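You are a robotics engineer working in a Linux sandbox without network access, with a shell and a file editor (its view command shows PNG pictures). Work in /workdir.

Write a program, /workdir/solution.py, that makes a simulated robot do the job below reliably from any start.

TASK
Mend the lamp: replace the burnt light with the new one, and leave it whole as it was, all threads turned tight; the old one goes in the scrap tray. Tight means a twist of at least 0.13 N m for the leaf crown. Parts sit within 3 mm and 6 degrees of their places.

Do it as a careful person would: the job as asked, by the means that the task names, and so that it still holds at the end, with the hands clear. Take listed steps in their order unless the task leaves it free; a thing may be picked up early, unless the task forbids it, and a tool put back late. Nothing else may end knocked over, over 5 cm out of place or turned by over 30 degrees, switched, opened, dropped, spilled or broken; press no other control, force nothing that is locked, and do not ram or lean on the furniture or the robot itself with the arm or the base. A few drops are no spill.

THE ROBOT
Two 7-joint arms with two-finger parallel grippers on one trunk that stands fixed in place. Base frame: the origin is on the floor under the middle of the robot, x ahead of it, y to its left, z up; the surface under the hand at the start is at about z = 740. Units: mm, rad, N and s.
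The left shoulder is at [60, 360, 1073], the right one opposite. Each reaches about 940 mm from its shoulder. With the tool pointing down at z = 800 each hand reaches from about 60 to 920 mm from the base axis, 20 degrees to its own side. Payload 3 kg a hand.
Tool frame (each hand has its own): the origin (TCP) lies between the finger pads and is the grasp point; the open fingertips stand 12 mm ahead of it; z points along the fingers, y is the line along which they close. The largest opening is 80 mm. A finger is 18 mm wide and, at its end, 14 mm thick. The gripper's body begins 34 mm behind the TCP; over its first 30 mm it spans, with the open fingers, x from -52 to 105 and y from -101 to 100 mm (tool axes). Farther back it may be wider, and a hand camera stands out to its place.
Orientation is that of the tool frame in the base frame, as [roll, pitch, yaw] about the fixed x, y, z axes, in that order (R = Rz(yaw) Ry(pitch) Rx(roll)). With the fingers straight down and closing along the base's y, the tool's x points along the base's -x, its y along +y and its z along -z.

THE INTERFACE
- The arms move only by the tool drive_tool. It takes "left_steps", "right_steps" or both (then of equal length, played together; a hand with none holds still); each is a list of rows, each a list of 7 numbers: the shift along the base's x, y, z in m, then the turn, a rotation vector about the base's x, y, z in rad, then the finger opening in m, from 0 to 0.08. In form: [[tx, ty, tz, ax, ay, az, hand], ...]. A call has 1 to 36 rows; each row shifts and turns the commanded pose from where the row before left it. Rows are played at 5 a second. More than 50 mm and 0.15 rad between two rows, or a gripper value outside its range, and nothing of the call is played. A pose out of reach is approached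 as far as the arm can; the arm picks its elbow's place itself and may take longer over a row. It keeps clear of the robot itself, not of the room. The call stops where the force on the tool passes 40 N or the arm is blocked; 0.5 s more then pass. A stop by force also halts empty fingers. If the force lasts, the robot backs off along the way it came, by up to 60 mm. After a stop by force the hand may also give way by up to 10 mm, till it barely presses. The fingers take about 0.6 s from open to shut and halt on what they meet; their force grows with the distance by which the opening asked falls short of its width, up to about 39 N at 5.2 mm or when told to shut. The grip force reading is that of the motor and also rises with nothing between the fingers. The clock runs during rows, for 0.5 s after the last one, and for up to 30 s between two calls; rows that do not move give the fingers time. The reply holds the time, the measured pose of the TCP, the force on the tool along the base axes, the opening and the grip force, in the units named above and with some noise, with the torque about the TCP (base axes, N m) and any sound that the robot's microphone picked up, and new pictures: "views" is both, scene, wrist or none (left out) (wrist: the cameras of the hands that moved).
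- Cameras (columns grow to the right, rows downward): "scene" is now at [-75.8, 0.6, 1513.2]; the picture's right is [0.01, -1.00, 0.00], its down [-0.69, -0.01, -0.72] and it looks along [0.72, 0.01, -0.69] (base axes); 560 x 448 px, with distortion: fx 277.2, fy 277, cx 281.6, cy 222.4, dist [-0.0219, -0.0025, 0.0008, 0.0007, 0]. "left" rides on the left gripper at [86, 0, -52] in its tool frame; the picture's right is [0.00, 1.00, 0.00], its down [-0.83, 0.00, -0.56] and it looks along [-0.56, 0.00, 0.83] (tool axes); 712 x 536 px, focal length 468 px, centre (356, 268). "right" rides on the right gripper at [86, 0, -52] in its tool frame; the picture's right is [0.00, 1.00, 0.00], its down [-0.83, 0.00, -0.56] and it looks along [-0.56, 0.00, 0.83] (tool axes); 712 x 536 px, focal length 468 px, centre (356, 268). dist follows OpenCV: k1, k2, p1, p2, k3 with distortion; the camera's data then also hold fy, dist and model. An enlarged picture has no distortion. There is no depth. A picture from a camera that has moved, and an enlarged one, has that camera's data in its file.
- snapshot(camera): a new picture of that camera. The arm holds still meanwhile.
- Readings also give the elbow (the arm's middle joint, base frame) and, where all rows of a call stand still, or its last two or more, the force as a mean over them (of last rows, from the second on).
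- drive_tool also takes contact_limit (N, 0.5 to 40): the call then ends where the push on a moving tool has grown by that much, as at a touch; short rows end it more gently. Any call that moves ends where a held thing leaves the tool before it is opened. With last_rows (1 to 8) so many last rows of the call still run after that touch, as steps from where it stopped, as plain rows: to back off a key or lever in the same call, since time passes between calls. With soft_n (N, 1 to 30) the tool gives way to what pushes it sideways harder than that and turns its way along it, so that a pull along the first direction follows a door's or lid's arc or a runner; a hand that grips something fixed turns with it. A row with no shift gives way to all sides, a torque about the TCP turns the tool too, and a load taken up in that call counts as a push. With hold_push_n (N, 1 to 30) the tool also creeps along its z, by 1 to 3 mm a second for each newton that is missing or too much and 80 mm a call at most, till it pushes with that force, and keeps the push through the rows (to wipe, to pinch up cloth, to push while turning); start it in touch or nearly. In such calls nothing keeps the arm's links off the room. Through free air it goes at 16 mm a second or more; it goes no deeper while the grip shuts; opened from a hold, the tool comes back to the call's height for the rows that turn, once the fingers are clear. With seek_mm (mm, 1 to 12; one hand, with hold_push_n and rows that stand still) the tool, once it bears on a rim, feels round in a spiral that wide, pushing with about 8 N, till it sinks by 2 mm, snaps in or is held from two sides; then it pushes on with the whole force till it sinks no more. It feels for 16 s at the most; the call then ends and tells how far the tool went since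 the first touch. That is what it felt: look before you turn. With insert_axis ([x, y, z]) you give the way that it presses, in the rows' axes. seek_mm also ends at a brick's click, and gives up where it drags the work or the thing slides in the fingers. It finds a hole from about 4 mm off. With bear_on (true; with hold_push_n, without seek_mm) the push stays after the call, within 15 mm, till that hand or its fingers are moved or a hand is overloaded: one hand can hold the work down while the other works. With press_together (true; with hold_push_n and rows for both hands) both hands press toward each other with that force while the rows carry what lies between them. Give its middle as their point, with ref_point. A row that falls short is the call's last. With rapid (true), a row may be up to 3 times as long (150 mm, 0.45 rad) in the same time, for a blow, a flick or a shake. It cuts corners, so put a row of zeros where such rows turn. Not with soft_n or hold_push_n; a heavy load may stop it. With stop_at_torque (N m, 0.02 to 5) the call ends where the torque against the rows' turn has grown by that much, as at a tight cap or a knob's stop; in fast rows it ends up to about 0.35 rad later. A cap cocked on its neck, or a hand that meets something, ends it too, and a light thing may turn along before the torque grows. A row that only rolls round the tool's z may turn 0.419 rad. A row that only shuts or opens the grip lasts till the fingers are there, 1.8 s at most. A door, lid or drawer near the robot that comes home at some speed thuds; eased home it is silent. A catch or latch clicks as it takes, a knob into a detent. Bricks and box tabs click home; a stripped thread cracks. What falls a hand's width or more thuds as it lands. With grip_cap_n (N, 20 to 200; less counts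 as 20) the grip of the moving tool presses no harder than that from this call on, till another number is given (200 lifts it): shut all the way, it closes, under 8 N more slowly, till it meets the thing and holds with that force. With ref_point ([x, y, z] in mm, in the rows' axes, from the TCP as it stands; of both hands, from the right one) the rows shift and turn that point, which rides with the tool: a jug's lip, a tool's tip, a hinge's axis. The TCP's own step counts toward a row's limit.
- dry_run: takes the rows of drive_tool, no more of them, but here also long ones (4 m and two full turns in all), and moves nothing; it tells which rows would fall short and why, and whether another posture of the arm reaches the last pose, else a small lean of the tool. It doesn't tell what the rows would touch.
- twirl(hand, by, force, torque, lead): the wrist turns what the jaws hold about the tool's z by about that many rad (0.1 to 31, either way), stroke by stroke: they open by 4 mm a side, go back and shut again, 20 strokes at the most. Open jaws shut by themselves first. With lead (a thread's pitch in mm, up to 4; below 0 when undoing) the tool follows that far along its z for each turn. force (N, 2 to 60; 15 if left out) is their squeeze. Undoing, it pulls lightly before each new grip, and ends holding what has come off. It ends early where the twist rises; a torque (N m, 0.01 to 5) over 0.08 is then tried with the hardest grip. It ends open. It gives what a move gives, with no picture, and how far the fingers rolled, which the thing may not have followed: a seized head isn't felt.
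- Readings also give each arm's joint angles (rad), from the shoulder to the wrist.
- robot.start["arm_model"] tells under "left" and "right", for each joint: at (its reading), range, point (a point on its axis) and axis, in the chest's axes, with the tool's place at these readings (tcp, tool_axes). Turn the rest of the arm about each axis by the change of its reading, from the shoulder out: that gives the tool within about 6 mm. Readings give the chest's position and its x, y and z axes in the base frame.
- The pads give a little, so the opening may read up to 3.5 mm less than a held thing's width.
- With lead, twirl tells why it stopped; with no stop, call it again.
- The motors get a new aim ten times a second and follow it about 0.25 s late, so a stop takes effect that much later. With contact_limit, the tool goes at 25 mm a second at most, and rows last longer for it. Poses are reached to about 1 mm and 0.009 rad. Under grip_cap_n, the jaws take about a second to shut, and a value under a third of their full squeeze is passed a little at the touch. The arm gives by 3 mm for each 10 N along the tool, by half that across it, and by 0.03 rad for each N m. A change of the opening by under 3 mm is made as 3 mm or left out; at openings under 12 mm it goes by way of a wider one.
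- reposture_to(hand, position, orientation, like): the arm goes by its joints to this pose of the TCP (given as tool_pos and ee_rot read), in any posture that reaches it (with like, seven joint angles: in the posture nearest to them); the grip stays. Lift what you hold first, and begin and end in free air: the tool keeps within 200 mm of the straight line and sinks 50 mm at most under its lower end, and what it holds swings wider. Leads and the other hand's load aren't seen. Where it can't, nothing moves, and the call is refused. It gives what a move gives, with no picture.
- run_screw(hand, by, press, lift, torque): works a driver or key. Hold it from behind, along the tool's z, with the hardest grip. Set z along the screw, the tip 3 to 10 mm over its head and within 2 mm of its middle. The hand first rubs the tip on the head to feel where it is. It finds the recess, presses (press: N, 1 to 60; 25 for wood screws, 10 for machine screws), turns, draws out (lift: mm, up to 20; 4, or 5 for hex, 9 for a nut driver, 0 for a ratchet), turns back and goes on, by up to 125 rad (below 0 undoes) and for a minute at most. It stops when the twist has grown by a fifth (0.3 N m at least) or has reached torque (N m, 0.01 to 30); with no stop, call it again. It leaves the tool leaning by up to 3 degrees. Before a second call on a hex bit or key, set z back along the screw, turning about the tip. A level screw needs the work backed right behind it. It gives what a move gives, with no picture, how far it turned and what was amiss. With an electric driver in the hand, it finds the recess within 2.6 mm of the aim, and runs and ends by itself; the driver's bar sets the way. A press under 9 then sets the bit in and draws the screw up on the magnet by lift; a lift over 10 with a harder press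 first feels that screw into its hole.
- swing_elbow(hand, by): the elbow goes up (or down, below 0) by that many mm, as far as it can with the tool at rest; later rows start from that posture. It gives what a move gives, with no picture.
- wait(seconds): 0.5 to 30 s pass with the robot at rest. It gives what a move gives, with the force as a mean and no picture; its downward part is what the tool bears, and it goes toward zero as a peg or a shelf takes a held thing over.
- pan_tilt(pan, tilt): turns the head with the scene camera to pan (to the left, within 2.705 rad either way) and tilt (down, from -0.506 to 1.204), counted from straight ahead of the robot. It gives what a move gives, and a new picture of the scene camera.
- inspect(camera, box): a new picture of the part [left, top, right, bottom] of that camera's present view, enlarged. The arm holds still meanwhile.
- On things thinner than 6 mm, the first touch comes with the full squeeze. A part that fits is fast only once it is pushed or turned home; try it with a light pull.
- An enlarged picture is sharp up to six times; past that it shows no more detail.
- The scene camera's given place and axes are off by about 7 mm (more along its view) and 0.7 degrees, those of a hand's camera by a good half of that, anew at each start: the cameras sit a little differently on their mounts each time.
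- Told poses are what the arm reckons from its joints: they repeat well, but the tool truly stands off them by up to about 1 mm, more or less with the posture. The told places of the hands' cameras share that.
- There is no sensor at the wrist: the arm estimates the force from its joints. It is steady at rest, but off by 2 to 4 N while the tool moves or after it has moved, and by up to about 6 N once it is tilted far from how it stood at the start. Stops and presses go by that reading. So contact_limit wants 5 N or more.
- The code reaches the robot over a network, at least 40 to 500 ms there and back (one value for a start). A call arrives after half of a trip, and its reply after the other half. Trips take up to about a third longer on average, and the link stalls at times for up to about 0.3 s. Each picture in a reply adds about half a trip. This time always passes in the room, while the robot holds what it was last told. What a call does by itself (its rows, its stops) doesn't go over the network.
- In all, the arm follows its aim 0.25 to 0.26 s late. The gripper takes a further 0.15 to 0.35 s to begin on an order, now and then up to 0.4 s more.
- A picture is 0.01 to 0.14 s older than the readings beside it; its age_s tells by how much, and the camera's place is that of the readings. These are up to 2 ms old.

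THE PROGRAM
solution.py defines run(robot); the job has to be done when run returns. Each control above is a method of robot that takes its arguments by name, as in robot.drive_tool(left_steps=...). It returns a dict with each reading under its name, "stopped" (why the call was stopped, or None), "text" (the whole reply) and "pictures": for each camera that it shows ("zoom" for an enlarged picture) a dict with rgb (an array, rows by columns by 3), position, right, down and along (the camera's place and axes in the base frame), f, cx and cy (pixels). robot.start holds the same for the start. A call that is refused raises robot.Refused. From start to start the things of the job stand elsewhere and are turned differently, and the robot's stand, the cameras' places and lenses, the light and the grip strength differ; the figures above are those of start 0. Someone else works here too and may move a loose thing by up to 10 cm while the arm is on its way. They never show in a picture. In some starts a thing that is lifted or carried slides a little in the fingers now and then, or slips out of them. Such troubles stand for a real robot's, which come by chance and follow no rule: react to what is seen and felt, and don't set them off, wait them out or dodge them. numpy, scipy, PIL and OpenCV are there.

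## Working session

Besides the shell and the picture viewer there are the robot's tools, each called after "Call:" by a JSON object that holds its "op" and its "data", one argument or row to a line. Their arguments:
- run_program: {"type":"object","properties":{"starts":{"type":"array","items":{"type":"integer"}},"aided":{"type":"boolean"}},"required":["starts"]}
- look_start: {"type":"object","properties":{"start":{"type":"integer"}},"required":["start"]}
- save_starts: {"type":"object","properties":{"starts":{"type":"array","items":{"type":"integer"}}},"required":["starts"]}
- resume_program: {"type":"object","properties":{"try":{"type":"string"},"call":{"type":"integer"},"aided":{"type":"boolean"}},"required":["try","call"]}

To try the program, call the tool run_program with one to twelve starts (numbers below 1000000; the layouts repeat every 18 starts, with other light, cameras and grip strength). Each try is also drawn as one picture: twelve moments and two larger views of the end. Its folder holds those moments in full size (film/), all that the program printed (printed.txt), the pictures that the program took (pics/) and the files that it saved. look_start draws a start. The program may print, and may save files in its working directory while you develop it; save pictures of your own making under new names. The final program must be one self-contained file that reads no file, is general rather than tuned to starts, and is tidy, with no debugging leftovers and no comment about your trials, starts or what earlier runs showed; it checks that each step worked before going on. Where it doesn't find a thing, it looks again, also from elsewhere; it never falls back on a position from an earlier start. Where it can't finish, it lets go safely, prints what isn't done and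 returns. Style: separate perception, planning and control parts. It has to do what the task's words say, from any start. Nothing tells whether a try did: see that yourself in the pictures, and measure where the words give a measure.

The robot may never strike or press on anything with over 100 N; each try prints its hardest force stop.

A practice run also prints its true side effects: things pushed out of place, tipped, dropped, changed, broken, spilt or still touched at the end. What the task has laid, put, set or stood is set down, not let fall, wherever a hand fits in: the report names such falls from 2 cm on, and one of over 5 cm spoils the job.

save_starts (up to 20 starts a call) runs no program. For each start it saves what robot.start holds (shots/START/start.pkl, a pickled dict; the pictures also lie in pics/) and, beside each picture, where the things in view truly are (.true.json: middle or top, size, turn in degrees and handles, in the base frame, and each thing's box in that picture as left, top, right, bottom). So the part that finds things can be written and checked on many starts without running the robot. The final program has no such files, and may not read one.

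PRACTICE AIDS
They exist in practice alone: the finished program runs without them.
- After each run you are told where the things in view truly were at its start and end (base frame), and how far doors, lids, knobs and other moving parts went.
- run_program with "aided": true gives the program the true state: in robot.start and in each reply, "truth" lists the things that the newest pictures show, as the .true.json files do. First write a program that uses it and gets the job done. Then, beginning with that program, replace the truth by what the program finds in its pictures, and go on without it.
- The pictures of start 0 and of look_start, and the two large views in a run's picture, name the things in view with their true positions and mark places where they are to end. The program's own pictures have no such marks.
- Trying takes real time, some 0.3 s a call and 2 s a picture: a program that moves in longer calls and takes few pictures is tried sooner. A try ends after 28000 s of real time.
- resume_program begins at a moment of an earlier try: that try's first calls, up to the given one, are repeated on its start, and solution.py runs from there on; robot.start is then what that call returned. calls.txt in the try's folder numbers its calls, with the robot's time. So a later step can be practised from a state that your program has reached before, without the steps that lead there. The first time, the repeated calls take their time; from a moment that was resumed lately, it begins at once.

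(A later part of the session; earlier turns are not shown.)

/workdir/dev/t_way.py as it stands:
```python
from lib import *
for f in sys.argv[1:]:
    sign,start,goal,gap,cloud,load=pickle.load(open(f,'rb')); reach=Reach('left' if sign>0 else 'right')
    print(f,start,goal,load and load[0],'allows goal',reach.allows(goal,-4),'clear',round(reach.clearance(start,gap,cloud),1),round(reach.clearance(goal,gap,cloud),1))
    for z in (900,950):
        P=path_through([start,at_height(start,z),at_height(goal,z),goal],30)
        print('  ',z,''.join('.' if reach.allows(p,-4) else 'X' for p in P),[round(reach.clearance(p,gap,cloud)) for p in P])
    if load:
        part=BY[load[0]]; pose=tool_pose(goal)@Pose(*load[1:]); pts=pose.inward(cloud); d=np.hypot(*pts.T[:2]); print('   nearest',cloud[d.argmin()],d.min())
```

```bash
cd /workdir && grep -H "find_on_rod citrine shade \[.*ag \[0.[0-5]" runs/0[23][8123]_*/log.txt | sed 's/runs.//; s/.log.txt: *SEE find_on_rod citrine shade//' | cut -c1-140; grep -H -B1 "find_again burnt light None ag .0.9" runs/03*/log.txt | cut -c1-150; grep -H "find_again citrine shade \[.*ag \[0.[0-5]" runs/0[23][8123]_*/log.txt | sed 's/runs.//; s/.log.txt: *SEE find_again citrine shade//' | cut -c1-140; python dev/t_way.py runs/033_start213/noway1.pkl 2>&1 | tail -8 | cut -c1-200
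```

```text
021_start1 [636.4, 7.1, 826.9] tilt 0.1  ERR [0.4, 9.1] z 806.0 tilt 22 ag [0.35] 0.3s
021_start1 [636.2, 7.1, 826.8] tilt 0.0  ERR [0.2, 9.1] z 806.0 tilt 22 ag [0.36] 0.3s
021_start1 [636.5, 7.9, 828.0] tilt 0.2  ERR [0.5, 10.0] z 806.0 tilt 22 ag [0.3] 0.3s
021_start1 [636.3, 7.3, 827.2] tilt 0.1  ERR [0.3, 9.4] z 806.0 tilt 22 ag [0.38] 0.3s
021_start1 [636.4, 7.2, 826.9] tilt 0.1  ERR [0.4, 9.3] z 806.0 tilt 22 ag [0.37] 0.3s
021_start1 [636.7, 7.3, 827.1] tilt 0.1  ERR [0.7, 9.3] z 806.0 tilt 22 ag [0.36] 0.3s
021_start1 [636.1, 7.1, 826.9] tilt 0.1  ERR [0.1, 9.2] z 806.0 tilt 22 ag [0.34] 0.3s
021_start1 [636.5, 7.2, 827.2] tilt 0.2  ERR [0.5, 9.3] z 806.0 tilt 22 ag [0.32] 0.3s
021_start1 [635.7, 7.5, 827.7] tilt 0.1  ERR [-0.3, 9.6] z 806.0 tilt 22 ag [0.35] 0.3s
runs/033_start212/log.txt-     SEE find_tray scrap tray [775.4, -189.9, 740.0] tilt 0.0  ERR [-0.6, 0.1] z 740.0 tilt 0 ag [] 0.6s
runs/033_start212/log.txt:     SEE find_again burnt light None ag [0.9] 0.1s
021_start3 [532.0, 78.9, 768.9] tilt 90.0  ERR [3.5, 0.7] z 729.0 tilt 90 ag [0.43] 0.1s
023_start24 [646.5, 376.0, 739.8] tilt 0.1  ERR [5.5, 1.9] z 740.0 tilt 180 ag [0.52] 0.1s
033_start213 [540.9, 252.0, 768.0] tilt 89.6  ERR [0.2, -2.4] z 729.0 tilt 90 ag [0.37] 0.2s
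runs/033_start213/noway1.pkl [ 400.   500.  1090.     1.2    0. ] [489.88 247.64 822.61   2.84  -0.4 ] None allows goal False clear 50.0 29.2
   900 ....XXXXXXXXXXXXXXXXXXX [50, 50, 50, 50, 50, 50, 50, 50, 50, 50, 50, 50, 50, 50, 50, 50, 50, 50, 50, 50, 50, 50, 29]
   950 ....XXXXXXXXXXXXXXXXXXX [50, 50, 50, 50, 50, 50, 50, 50, 50, 50, 50, 50, 50, 50, 50, 50, 50, 50, 50, 50, 50, 49, 29]
```

```bash
cd /workdir; ls; wc -l src/*; cat dev/build.sh; cat dev/wrap.py; cat dev/drops.py
```

```text
__pycache__
backup
dev
pics
runs
shots
solution.py
src
start0
   84 src/p0_head.py
  125 src/p1_things.py
  209 src/p2_view.py
  109 src/p3_fit.py
  190 src/p4_find.py
  506 src/p5_plan.py
  215 src/p6_arm.py
  520 src/p7_job.py
 1958 total
#!/bin/bash
# build.sh [extra files...]: no args = clean final file; "dev" adds the logging wrapper
cd /workdir; cat src/p*.py > solution.py
if [ "$1" = dev ]; then shift; cat dev/wrap.py "$@" >> solution.py; fi
python -m py_compile solution.py && wc -l solution.py; python -m pyflakes solution.py 2>/dev/null


# ---- development logging (not part of the final file) ----
import pickle as _pickle, time as _time, inspect as _inspect, traceback as _tb, builtins as _bi
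_LOG=[]; _F=open('log.txt','w'); _TR={}; _JOB=[]
def _w(*a): _bi.print(*a,file=_F,flush=True)
_SAID=[]
def print(*a):
    _w('PRINT',*a); _SAID.append(a)
    if _SAID.count(a)<3: _bi.print(f"{_JOB[0].link.readings['clock']:.0f}",*[str(x).replace('setback: the ','')[:50] for x in a],end='; ')
_SKIP=('tool_pos','ee_rot','wrist_force','moment','finger_gap','grip_force','joint angles','elbow','chest','head pan','clock','joints allow','mean force')
def _stack():
    out=[]; f=_inspect.currentframe()
    while f:
        n=f.f_code.co_name
        if n[0] not in '_<' and n not in('run','insist','drive','first','call','inner','picture') and f.f_globals is globals(): out.append(n)
        f=f.f_back
    return out[::-1]
_N=[0]; _call=Link.call
def _logged(self,control,**kw):
    r=_call(self,control,**kw); _N[0]+=1; st=_stack()
    for t in r.get('truth') or []:
        if 'centre' in t: _TR[t['name']]=t
    side=kw.get('hand') or kw.get('camera') or ('left' if 'left_steps' in kw else 'right' if 'right_steps' in kw else 'scene')
    if control=='dry_run':
        if 'fall short' in r['text']: _w('   DRY',side,r['text'][:260].replace('\n',' '))
    elif control in('snapshot','pan_tilt'):
        pic=dict(r['pictures'][side]); pic['rgb']=cv2.imencode('.png',pic['rgb'])[1]
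        a=[a for a in (_JOB[0].worker,_JOB[0].helper) if a.side==side or side=='scene'][0]; P=lambda p:None if p is None else (p.place,p.turn); W=_JOB[0].world
        _LOG.append(dict(tag=' '.join(st),side=side,pic=pic,p=a.tool.place,R=a.tool.turn,gap=a.gap,truth=r.get('truth'),mount=a.mount,balance=a.balance,
            load=a.load and (a.load[0].name,P(a.load[1])),parts={k.name:P(v) for k,v in W.parts.items()},foot=P(W.foot),tray=P(W.tray),call=_N[0]))
        _w(f'#{_N[0]} PIC {len(_LOG)-1}','>'.join(st))
    else:
        a=[a for a in (_JOB[0].worker,_JOB[0].helper) if a.side==side][0]; S=side; R=a.tool.turn
        extra=[l[:100+100*('reach' in l)] for l in r['text'].split('\n') if not any(k in l.split(':')[0] for k in _SKIP)]
        rows=np.array(kw.get(S+'_steps',[[0]*7])); miss=a.tool.place-a.aim.place-rows[:,:3].sum(0)*1000
        _w(f"#{_N[0]} {r['clock']:.0f} {S[0]} {'>'.join([s for s in st if s not in('move','follow')][-2:])}",np.round(a.tool.place,1).tolist(),round(np.arctan2(R[0,1],-R[1,1]),2),round(np.arctan2(R[2,0],-R[2,2]),3),
           'e',np.round(miss,1).tolist(),'F',r[S+'_wrist_force'],'Mz',r[S+'_moment'][2],'g',r[S+'_finger_gap'],' | '.join(extra).replace('the force on the tool changed by as much as was asked','TOUCH')[:300],'Q',r[S+'_joint angles'],r[S+'_elbow'])
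    return r
Link.call=_logged
def _fmt(shape,p):
    if not p: return 'None'
    s=f"{np.round(p.place,1).tolist()} tilt {np.degrees(p.tilt):.1f}"; t=_TR.get({'lamp foot':'marble lamp foot'}.get(shape.name,shape.name))
    if t: s+=f"  ERR {np.round(p.at(shape.height/2)-t['centre'],1).tolist()[:2]} z {t['foot_top_z'][0]} tilt {t['tilt']}"
    return s
def _spy(name,shape=None):
    f=globals()[name]
    def inner(*a,**k):
        t0=_time.process_time(); _AG.clear(); r=f(*a,**k); s=shape or a[0]
        _w('     SEE',name,s.name,_fmt(s,r),'ag',_AG[-1:],f'{_time.process_time()-t0:.1f}s'); return r
    globals()[name]=inner
_AG=[]; _lr=looks_right
def looks_right(part,fit,views): _AG.append(round(float(fit.agreement),2)); return _lr(part,fit,views)
for _n in('find_again','find_on_rod','pose_in_hand','find_part'): _spy(_n)
_spy('sight_foot',FOOT); _spy('find_foot',FOOT); _spy('find_tray',TRAY)
_routes=routes; _NR=[0]
def routes(reach,start,goal,gap,cloud,load):
    yield from _routes(reach,start,goal,gap,cloud,load)
    _NR[0]+=1; _pickle.dump((reach.sign,start,goal,gap,cloud,load and (load[0].name,load[1].place,load[1].turn)),open(f'noway{_NR[0]}.pkl','wb'))
_init=Job.__init__
def _i(self,robot): _JOB[:]=[self]; _init(self,robot)
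Job.__init__=_i
_run=run
def run(robot):
    try: _run(robot)
    except Exception: _w(_tb.format_exc()); _bi.print(_tb.format_exc()[-100:])
    finally: _pickle.dump(_LOG,open('log.pkl','wb'))


# ---- development only: let go of parts on purpose, to practise the recovery ----
_follow=Arm.follow; _D={}
def _dropping(self,path):
    if not _D:
        _D['rng']=np.random.default_rng(int(self.first_picture['rgb'].sum())); _D['at']=set(_D['rng'].choice(12,2,replace=False)); _D['n']=0
    if self.load is not None and len(path)>4:
        _D['n']+=1
        if _D['n']-1 in _D['at']:
            k=int(_D['rng'].integers(1,len(path))); load,self.load=self.load,None
            rows=self.rows([tool_pose(p) for p in path[:k+3]][:34])[self.side+'_steps']
            for r in rows[-3:]: r[6]=(2*load[0].radius+6)/1000
            self.link.call('drive_tool',**{self.side+'_steps':rows+[[0]*6+[rows[-1][6]]]*2}); self.aim=self.tool
            self.link.call('drive_tool',**{self.side+'_steps':[[0]*7]})
            self.lost=(load[0],self.tool.place)
            raise Setback(f'the DROP {load[0].name} {self.tool.place.round().tolist()}')
    return _follow(self,path)
Arm.follow=_dropping
```

```bash
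cd /workdir; cat src/p7_job.py
```

```text
class Job:
    """The job, in steps that can each be tried again from wherever a setback left off."""

    def __init__(self, robot):
        self.link, self.world = Link(robot), World()
        self.worker, self.helper = (Arm(self.link, side) for side in ("left", "right"))
        self.fast = {BURNT_LIGHT, CROWN}        # the parts that can't just be lifted off
        self.fallen = set()                     # the parts that fell, and haven't been taken up since
        self.reserved = []                      # postures that no part may be parked in the way of
        self.pulls = itertools.count()          # each pull on the burnt light is tried from another side

    def steps(self):
        return [("look the table over", self.survey),
                *((f"take off the {part.name}", partial(self.take_off, part)) for part in STACK[::-1]),
                ("put the burnt light in the scrap tray", self.scrap),
                ("fit the new light", self.fit_light),
                *((f"put on the {part.name}", partial(self.put_on, part)) for part in STACK[:-1]),
                ("screw the leaf crown tight", self.screw_on),
                ("see that the burnt light is still in the tray", self.scrap)]

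    def insist(self, step, tries=10):
        """Try a step till it works; every third time afresh, with empty hands."""
        for tried in range(1, tries + 1):
            try:
                if tried % 3 == 0:
                    self.withdraw()
                if tried > 1:
                    self.recover()
                for part in list(self.world.missing):
                    self.locate(part)
                return step()
            except Setback as setback:
                print(f"setback: {setback}")
                if tried == tries:
                    raise

    def recover(self):
        """Note what was lost, let go of what is fast, and take the empty hands up out of harm's way."""
        for arm in (self.helper, self.worker):
            if arm.lost is not None:
                self.world.lose(*arm.lost)
                self.fallen.add(arm.lost[0])
                arm.lost = None
            if any(map(arm.holds, self.fast)):
                self.release(arm)
            if arm.load is None and arm.tool.place[2] < CLEAR_Z - 5:
                arm.set_opening(max(arm.opening, min(arm.gap + 30, 80)))
                with suppress(Setback):
                    arm.feel(CLEAR_Z, 5, 2 * TOUCH)

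    def withdraw(self):
        """Set down what is still held, and take both hands away."""
        for arm in sorted((self.worker, self.helper), key=lambda arm: arm.tool.place[2]):
            for action in (self.park, self.let_go, self.go_home):
                with suppress(Setback):
                    self.recover()
                with suppress(Setback):
                    action(arm)

    # ---------------------------------------------------------------- getting about and looking

    def other(self, arm):
        return self.helper if arm is self.worker else self.worker

    def nearest_arms(self, place):
        return sorted((self.worker, self.helper), key=lambda arm: arm.reach.distance(place))

    def way_to(self, arm, goal, *onward):
        """A free path to a posture, and straight on through more, that the arm can follow; None if there is none."""
        other = self.other(arm)
        cloud = np.concatenate([self.world.cloud(), other.tool.outward(hand_skin(other.gap))])
        paths = itertools.islice(routes(arm.reach, arm.posture, goal, arm.gap, cloud, arm.load), 20)
        return next(filter(arm.can_follow, (path + (path_through([goal, *onward], 15) if onward else []) for path in paths)), None)

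    def travel(self, arm, goal):
        """Go to a posture by a free way, untwisting the arm if its joints hinder it."""
        path = self.way_to(arm, goal)
        if path is not None:
            arm.follow(path)
        if path is None or arm.twisted:
            self.untwist(arm)
            path = self.way_to(arm, goal)
            if path is None:
                raise NoWay(f"the {arm.side} hand finds no free way")
            arm.follow(path)

    def untwist(self, arm):
        goals = [arm.reach.neutral(arm.posture, arm.reach.turned(arm.posture), lean) for lean in (LOOKING_DOWN, 0)]
        path = next(filter(None, (self.way_to(arm, goal) for goal in goals)), None)
        if path is None:
            arm.feel(max(FREE_Z, arm.posture[2]), 5, 2 * TOUCH)
        else:
            arm.follow(path)
        with suppress(NoWay):
            arm.untwist()

    def go_home(self, arm):
        if np.linalg.norm(arm.posture - arm.reach.home) > 10:
            self.travel(arm, arm.reach.home)

    def engage(self, arm):
        """Give an arm the table to itself, and have its camera calibrated."""
        self.go_home(self.other(arm))
        if arm.mount is None:
            self.calibrate(arm, arm.reach.shoulder + 680 * heading(arm.reach.radial(self.world.foot.place)))

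    def calibrate(self, arm, place):
        """Calibrate a hand's camera over the mat around a place; the views that this took."""
        pictures = [arm.first_picture]
        for posture in calibration_postures(arm.reach, place):
            self.travel(arm, posture)
            pictures.append(arm.picture())
        arm.balance = white_balance(pictures)
        arm.mount = first([calibrate_mount(pictures, arm.tool, arm.balance)], f"the {arm.side} camera couldn't be calibrated")
        return [View(picture, arm.mount, arm.balance) for picture in pictures]

    def look(self, arm):
        view = View(arm.picture(), arm.mount, arm.balance)
        view.known = self.world.parts | ({} if arm.load is None else {arm.load[0]: arm.held_pose})
        return view

    def look_in_hand(self, arm, resting=False):
        """See how the held part sits in the fingers now; the view that showed it."""
        part, view = arm.load[0], self.look(arm)
        pose = pose_in_hand(part, arm.held_pose, arm.tool, view, resting)
        if pose is not None:
            arm.load, view.known[part] = (part, arm.tool.inverse() @ pose), pose
        return view

    def views_of(self, place, height, slants=((0, 0),)):
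        """Views of a place from above, by the first arm that gets there; none if neither does."""
        busy = [arm for arm in (self.worker, self.helper) if arm.load is not None]
        for arm in busy or (self.worker, self.helper):
            views = []
            for slant in slants:
                for posture in itertools.islice(lookouts(arm.reach, place, height, slant, self.world.cloud()), 1):
                    self.engage(arm)
                    with suppress(NoWay):
                        self.travel(arm, posture)
                        views.append(self.look(arm))
            if views:
                return views
        return []

    def look_at_lamp(self, part):
        """Note just where the rod stands; the pose of the part if it sits on it, else None."""
        view = first(self.views_of(self.world.rod.at(50), 180, [(0, 0.3 * self.worker.reach.sign)]), "no hand gets over the lamp")
        self.world.foot = first([sight_foot(self.world.foot, view)], "the lamp's foot isn't in its place")
        return find_on_rod(part, self.world.rod, view)

    def seek(self, part, place):
        """The pose of a part if a wide look around a place shows it and two close ones bear that out, else None."""
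        world = self.world
        find = partial(find_part, part, others=[*world.parts.items(), *world.cleats(), (ROD, world.rod)],
                       grounds=[(FOOT, world.foot), (TRAY, world.tray)])
        views = self.views_of(place, 320)
        pose = find(views, world.floor(place, 260), least=0.37) if views else None
        if pose is None:
            return None
        place = standing(pose.at(part.height / 2), TABLE_Z).place
        views = self.views_of(place, 190, [(0.5, -0.35), (0, 0.35)])
        least = 0.45 if world.room_at(place) > 30 else 0.58     # what borders the mat may pass for a part
        return find(views, world.floor(place, 45), least=least) if views else None

    def locate(self, part):
        """Find a missing part: on the rod, around where it was lost, or anywhere on the mat."""
        near, pose = self.world.missing[part], None
        if near[2] > FOOT_TOP and FOOT.covers(self.world.foot.inward(near), 20):
            pose = self.look_at_lamp(part)
        if pose is None:
            pose = first((self.seek(part, place) for place in search_places(self.world, near)), f"the {part.name} isn't to be seen")
        self.world.put(part, pose)

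    def locate_tray(self):
        """Note where the tray is now; the views that showed it."""
        for place in search_places(self.world, self.world.tray.place):
            views = self.views_of(place, 280)
            for tray in filter(None, map(find_tray, views)):
                self.world.move_tray(tray)
                return views
        raise Setback("the scrap tray isn't to be seen")

    def scene_views(self):
        """Views from the head: ahead, and then to the sides and farther off."""
        for pan, tilt in ((0.0, 0.8), (0.5, 0.8), (-0.5, 0.8), (0.0, 0.5)):
            picture = self.link.call("pan_tilt", pan=pan, tilt=tilt)["pictures"]["scene"]
            yield View(picture, balance=white_balance([picture]))

    # ---------------------------------------------------------------- taking and leaving parts

    def close_in(self, arm, part, grip):
        """Bring the open hand around a part, seeing on the way that it is still there."""
        self.engage(arm)
        arm.set_opening(opening_for(part))
        self.travel(arm, hovering(grip, self.world))
        before = self.world.parts[part]
        now = self.confirm(part, [self.look(arm)])
        shift = (now.place - before.place) * [1, 1, 0] * (not self.world.seated(part))
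        if np.linalg.norm(shift) > 4 or now.axis @ before.axis < 0:
            raise Setback(f"the {part.name} has moved")
        grip = moved(grip, shift)
        arm.move(hovering(grip, self.world))
        if arm.feel(grip[2], 5):
            self.world.lose(part)
            raise Setback(f"the hand met something on its way to the {part.name}")
        arm.centre(grip)

    def confirm(self, part, views):
        """See that a part is about where it was thought to be; its pose."""
        pose = find_again(part, self.world.parts[part], views)
        if pose is None:
            self.world.lose(part)
            raise Setback(f"the {part.name} isn't where it was")
        self.world.put(part, pose)
        return pose

    def grasp(self, arm, part):
        in_hand = arm.tool.inverse() @ self.world.parts[part]
        arm.set_opening(0)
        if not 0.7 < arm.gap / (2 * part.radius) < 1.1:
            self.world.lose(part)
            raise Setback(f"the fingers didn't shut on the {part.name}")
        del self.world.parts[part]
        self.fallen.discard(part)
        arm.load = part, between_pads(in_hand)

    def best_grip(self, part, arms):
        """The arm and the posture to take a part by, preferring the earlier arms; None twice if there is no way."""
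        cloud, pose = self.world.cloud(), self.world.parts[part]
        options = [(cost + 8 * rank, rank, arm, grip) for rank, arm in enumerate(arms)
                   for cost, grip in itertools.islice(grips(arm.reach, part, pose, cloud, arm.misses), 1)]
        return min(options)[2:] if options else (None, None)

    def can_take(self, part):
        return self.best_grip(part, (self.worker, self.helper))[0] is not None

    def needs_retaking(self, part):
        """Whether a part fell to where it is, and can be taken up and set down properly."""
        return part in self.fallen and self.can_take(part)

    def pick(self, part, arms):
        """Have the part in the hand of the first of these arms that can take it, not yet lifted; that arm."""
        for arm in (self.worker, self.helper):
            if arm.holds(part):
                return arm
            self.park(arm, self.worker)
        for other in self.world.above(part):
            self.take_off(other)
        if part in self.fast:
            self.unscrew() if part is CROWN else self.pull_light()
            return self.worker
        arm, grip = self.best_grip(part, arms)
        if arm is None:
            for other in filter(self.can_take, self.world.beside(part)):
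                self.take_off(other)
            self.world.lose(part)
            raise Setback(f"no hand gets at the {part.name}")
        arm.misses.append(grip)
        self.close_in(arm, part, grip)
        self.grasp(arm, part)
        arm.misses.clear()
        self.look_in_hand(arm, resting=True)
        return arm

    def unscrew(self):
        """Turn the crown stroke by stroke, till it comes up."""
        arm, world = self.worker, self.world
        self.close_in(arm, CROWN, on_crown(arm.reach, world.rod, world.parts[CROWN], 0))
        for _ in range(12):
            self.grasp(arm, CROWN)
            arm.screw(world.rod, STROKE)
            if arm.tug():
                self.fast.remove(CROWN)
                return
            self.release(arm)
            arm.screw(world.rod, -STROKE)
        raise Setback("the leaf crown doesn't come off")

    def pull_light(self):
        """Pull the burnt light out of its seat while the other hand holds the foot down."""
        worker, helper = self.worker, self.helper
        pairs = itertools.cycle(pull_postures(worker.reach, helper.reach, self.world))
        pull, _ = first(itertools.islice(pairs, next(self.pulls), None), "the hands don't both get at the lamp")
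        self.close_in(worker, BURNT_LIGHT, pull)
        self.grasp(worker, BURNT_LIGHT)
        try:
            ways = (self.way_to(helper, backed_off(press), moved(press, 8 * UP)) for _, press in press_postures(helper.reach, pull, self.world))
            helper.follow(first(ways, "the helping hand doesn't get at the foot"))
            if not helper.feel(helper.posture[2] - 16):
                raise Setback("the helping hand didn't meet the foot")
            with suppress(Setback):     # the jolt of the light coming free may stop an arm
                helper.bear_down(HOLD_DOWN)
                worker.strain(1.5, HARDEST_PUSH, until="pop")
            if not (worker.tug() or self.link.last_heard("pop")):
                raise Setback("the burnt light didn't come out")
            self.fast.remove(BURNT_LIGHT)
        finally:
            if BURNT_LIGHT in self.fast and worker.load is not None:
                worker.move(pull, 3)
                self.release(worker)
            if helper.tool.place[2] < FOOT_TOP + 35:
                with suppress(Setback):
                    helper.rise_off()
                helper.move(backed_off(helper.posture))
            self.go_home(helper)

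    def lift(self, arm):
        """Raise the held part clear of what it stands on or in."""
        self.engage(arm)
        part, world, pose = arm.load[0], self.world, arm.held_pose
        if not world.on_rod(pose):
            lowest = pose.outward(part.skin)[:, 2].min()
            arm.move(moved(arm.posture, max(TABLE_Z + 45 - lowest, 0) * UP), 8)
        elif pose.place[2] < ROD_TOP + 8:
            low, high = (threading(*arm.load, arm.posture[3], world.rod, z)
                         for z in (pose.place[2] + max(part.radius * np.sin(pose.tilt), 1), ROD_TOP + 13))
            arm.move(low, 3)
            stuck = arm.feel(high[2], 5, 1.5 * TOUCH)
            view = self.look_in_hand(arm)
            dragged = part is SHADE and world.seated(DIFFUSER) and not light_is_covered(world.rod, view)
            if stuck or dragged or sight_foot(world.foot, view) is None:
                arm.feel(low[2] - 1, 4)
                self.release(arm)
                arm.feel(CLEAR_Z, 5, 2 * TOUCH)
                for each in (DIFFUSER, SHADE) if dragged else (part,):
                    world.put(each, self.look_at_lamp(each) or standing(world.rod.place, resting_height(each)))
                self.fast |= {part} & {BURNT_LIGHT, CROWN}
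                raise Setback(f"the {part.name} took something along")

    def carry(self, arm, spots):
        """Bring the held part over one of the spots; the view from there."""
        self.lift(arm)
        self.travel(arm, moved(self.placement(arm, spots), 40 * UP))
        return self.look_in_hand(arm)

    def placement(self, arm, spots):
        return first(placements(arm.reach, *arm.load, spots, self.world.cloud()),
                     f"there is no room to set the {arm.load[0].name} down")

    def set_down(self, arm, spots):
        """Lower the held part till it bears on a spot, let go and see that it stays."""
        part, posture = arm.load[0], self.placement(arm, spots)
        self.travel(arm, moved(posture, 14 * UP))
        if not arm.feel(posture[2] - 13) or arm.tool.place[2] > posture[2] + 10:
            self.world.shun(arm.held_pose.place)
            raise Setback(f"the {part.name} didn't come to rest where it should")
        self.release(arm)
        arm.move(hovering(arm.posture, self.world), 8)
        self.confirm(part, [self.look(arm)])

    def release(self, arm):
        part = arm.load[0]
        arm.ease()
        self.world.settle(part, arm.held_pose)
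        arm.load = None
        arm.set_opening(opening_for(part))

    def let_go(self, arm):
        """Set what an arm holds on whatever is under it."""
        if arm.load is not None:
            arm.feel(TABLE_Z + hand_depth(arm.posture[4]), 4)
            self.release(arm)

    def park(self, arm, *takers):
        """Set what an arm holds on the mat, in reach of the arms that are to take it."""
        if arm.load is not None:
            reaches = [taker.reach for taker in (arm, *takers)]
            spots = parking_spots(self.world, arm.load[0], reaches, arm.tool.place, self.reserved)
            self.carry(arm, spots)
            self.set_down(arm, spots)

    def fetch(self, part):
        """Have the worker hold a part so that it can go down the rod, gripping anew as needed; the azimuth for that."""
        for _ in range(4):
            arm = self.pick(part, (self.worker, self.helper))
            if arm is self.worker:
                for azimuth in threading_azimuths(arm.reach, *arm.load, self.world):
                    return azimuth
            self.park(arm, self.worker)
        raise Setback(f"the {part.name} can't be held the right way up")

    def thread(self, part):
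        """Bring a part down the rod till it rests on what is under it, and keep hold of it."""
        arm, world, azimuth, foot = self.worker, self.world, self.fetch(part), None
        if world.on_rod(arm.held_pose) and arm.held_pose.tilt < 0.1:
            azimuth = arm.posture[3]
        else:
            self.lift(arm)
            self.travel(arm, threading(*arm.load, azimuth, world.rod, ROD_TOP + 14))
            foot = sight_foot(world.foot, self.look_in_hand(arm))
            if foot is None:
                self.look_at_lamp(part)
                self.travel(arm, threading(*arm.load, azimuth, world.rod, ROD_TOP + 14))
        height = min(arm.held_pose.place[2] + 3, ROD_TOP + 6)
        for nudge in nudges((foot or world.foot).place - world.foot.place):
            first(threading_azimuths(arm.reach, *arm.load, world), f"the {part.name} has slid too far in the fingers")
            posture = moved(threading(*arm.load, azimuth, world.rod, height), nudge)
            arm.move(posture, 3)
            arm.feel(posture[2] - height + resting_height(part) - 6, 3)
            if arm.held_pose.place[2] > resting_height(part) + 2.5:
                self.look_in_hand(arm)
            if arm.held_pose.place[2] <= resting_height(part) + 2.5:
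                return
            height = arm.held_pose.place[2] + 3
            arm.move(at_height(arm.posture, arm.tool.place[2] + 3), 3)
        self.park(arm)
        self.look_at_lamp(part)
        raise Setback(f"the {part.name} doesn't go down the rod")

    def check_seat(self, part):
        """Take the open hand off a part on the rod, and see that it sits where it belongs."""
        self.worker.feel(CLEAR_Z, 5, 2 * TOUCH)
        self.world.lose(part)
        self.world.put(part, first([self.look_at_lamp(part)], f"the {part.name} isn't on the rod"))
        if not self.world.seated(part):
            raise Setback(f"the {part.name} sits too high")

    # ---------------------------------------------------------------- the steps

    def survey(self):
        world = self.world
        for arm in (self.helper, self.worker):
            self.go_home(arm)
        scenes, views = itertools.tee(self.scene_views())
        spot = first(map(spot_lamp, views), "the lamp isn't to be seen")
        views = self.calibrate(self.nearest_arms(spot)[0], spot)
        foot = first([find_foot(spot, views[-2:])], "the lamp's foot isn't to be seen")
        self.worker, self.helper = self.nearest_arms(foot.place)
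        views = [next(scenes), *(view.above_fingers() for view in views)]
        world.tray = first(map(find_tray, itertools.chain(views[::-1], scenes)), "the scrap tray isn't to be seen")
        world.foot = foot
        world.map_table(np.any([bare_mat(view, world.grid) for view in views], 0))
        world.parts = {BURNT_LIGHT: world.rod}
        pair = first(pull_postures(self.worker.reach, self.helper.reach, world), "the hands don't both get at the lamp")
        self.reserved = list(zip((self.worker.reach, self.helper.reach), pair))
        world.parts |= {part: standing(foot.place, part.seat) for part in STACK}
        world.missing[NEW_LIGHT] = foot.place + 60 * unit(world.tray.place - foot.place)

    def take_off(self, part):
        """Stand a part on the mat, gripping anew if it lies there and could roll away."""
        for _ in range(3):
            self.park(self.pick(part, (self.worker, self.helper)), self.worker)
            if np.sin(self.world.parts[part].tilt) < 0.5:
                return

    def scrap(self):
        """Have the burnt light lie in the tray, and see that it does."""
        world, arms = self.world, (self.worker, self.helper)
        if not world.in_tray(BURNT_LIGHT) or self.needs_retaking(BURNT_LIGHT):
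            arm = self.pick(BURNT_LIGHT, arms)
            self.lift(arm)
            if next(placements(arm.reach, *arm.load, tray_spots(world.tray), world.cloud()), None) is None:
                self.park(arm, *arms)
                arm = self.pick(BURNT_LIGHT, self.nearest_arms(world.tray.place))
            if fit_block(TRAY, [world.tray], 8, [self.carry(arm, tray_spots(world.tray))]) is None:
                self.locate_tray()
                self.carry(arm, tray_spots(world.tray))
            self.set_down(arm, tray_spots(world.tray))
        self.confirm(BURNT_LIGHT, self.locate_tray())
        if not world.in_tray(BURNT_LIGHT):
            raise Setback("the burnt light isn't in the tray")

    def fit_light(self):
        if not self.link.last_heard("snap"):
            self.thread(NEW_LIGHT)
            self.worker.strain(-1.5, HARDEST_PUSH, until="snap")
        if self.worker.holds(NEW_LIGHT):
            self.release(self.worker)
        self.check_seat(NEW_LIGHT)
        if not self.link.last_heard("snap"):
            raise Setback("the new light didn't snap in")

    def put_on(self, part):
        if not self.world.seated(part) or self.needs_retaking(part):
            self.thread(part)
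            self.release(self.worker)
            self.check_seat(part)

    def screw_on(self):
        """Start the crown on its thread with the grip that brought it, then turn it on till it is tight twice in a row."""
        arm, world = self.worker, self.world
        if CROWN in self.fast or world.seated(CROWN):
            self.close_in(arm, CROWN, on_crown(arm.reach, world.rod, world.parts[CROWN], STROKE))
        else:
            self.thread(CROWN)
        self.fast.add(CROWN)
        if arm.holds(CROWN):
            arm.screw(world.rod, -STROKE)
            self.release(arm)
        stops = []
        while stops[-2:] != [True, True]:
            if len(stops) == 14:
                self.fast.remove(CROWN)
                world.lose(CROWN)
                raise Setback("the leaf crown doesn't get tight")
            start = on_crown(arm.reach, world.rod, world.parts[CROWN], STROKE - 0.4)
            arm.move(posture_at((*start[:2], max(arm.tool.place[2], start[2] - THREAD_LENGTH)), arm.posture[3], 0))
            arm.screw(world.rod, start[3] - arm.posture[3])
            stops.append(arm.tighten())
        self.check_seat(CROWN)
        if stops.count(False) < 5 and world.parts[CROWN].place[2] > CROWN.seat + 2.5:
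            self.unscrew()
            raise Setback("the leaf crown didn't run down its thread")


def run(robot):
    job = Job(robot)
    steps = job.steps()
    try:
        while steps:
            job.insist(steps[0][1])
            steps.pop(0)
    except Setback:
        print("not done:", "; ".join(name for name, _ in steps))
    else:
        print("done: the lamp is mended")
    finally:
        job.withdraw()
```

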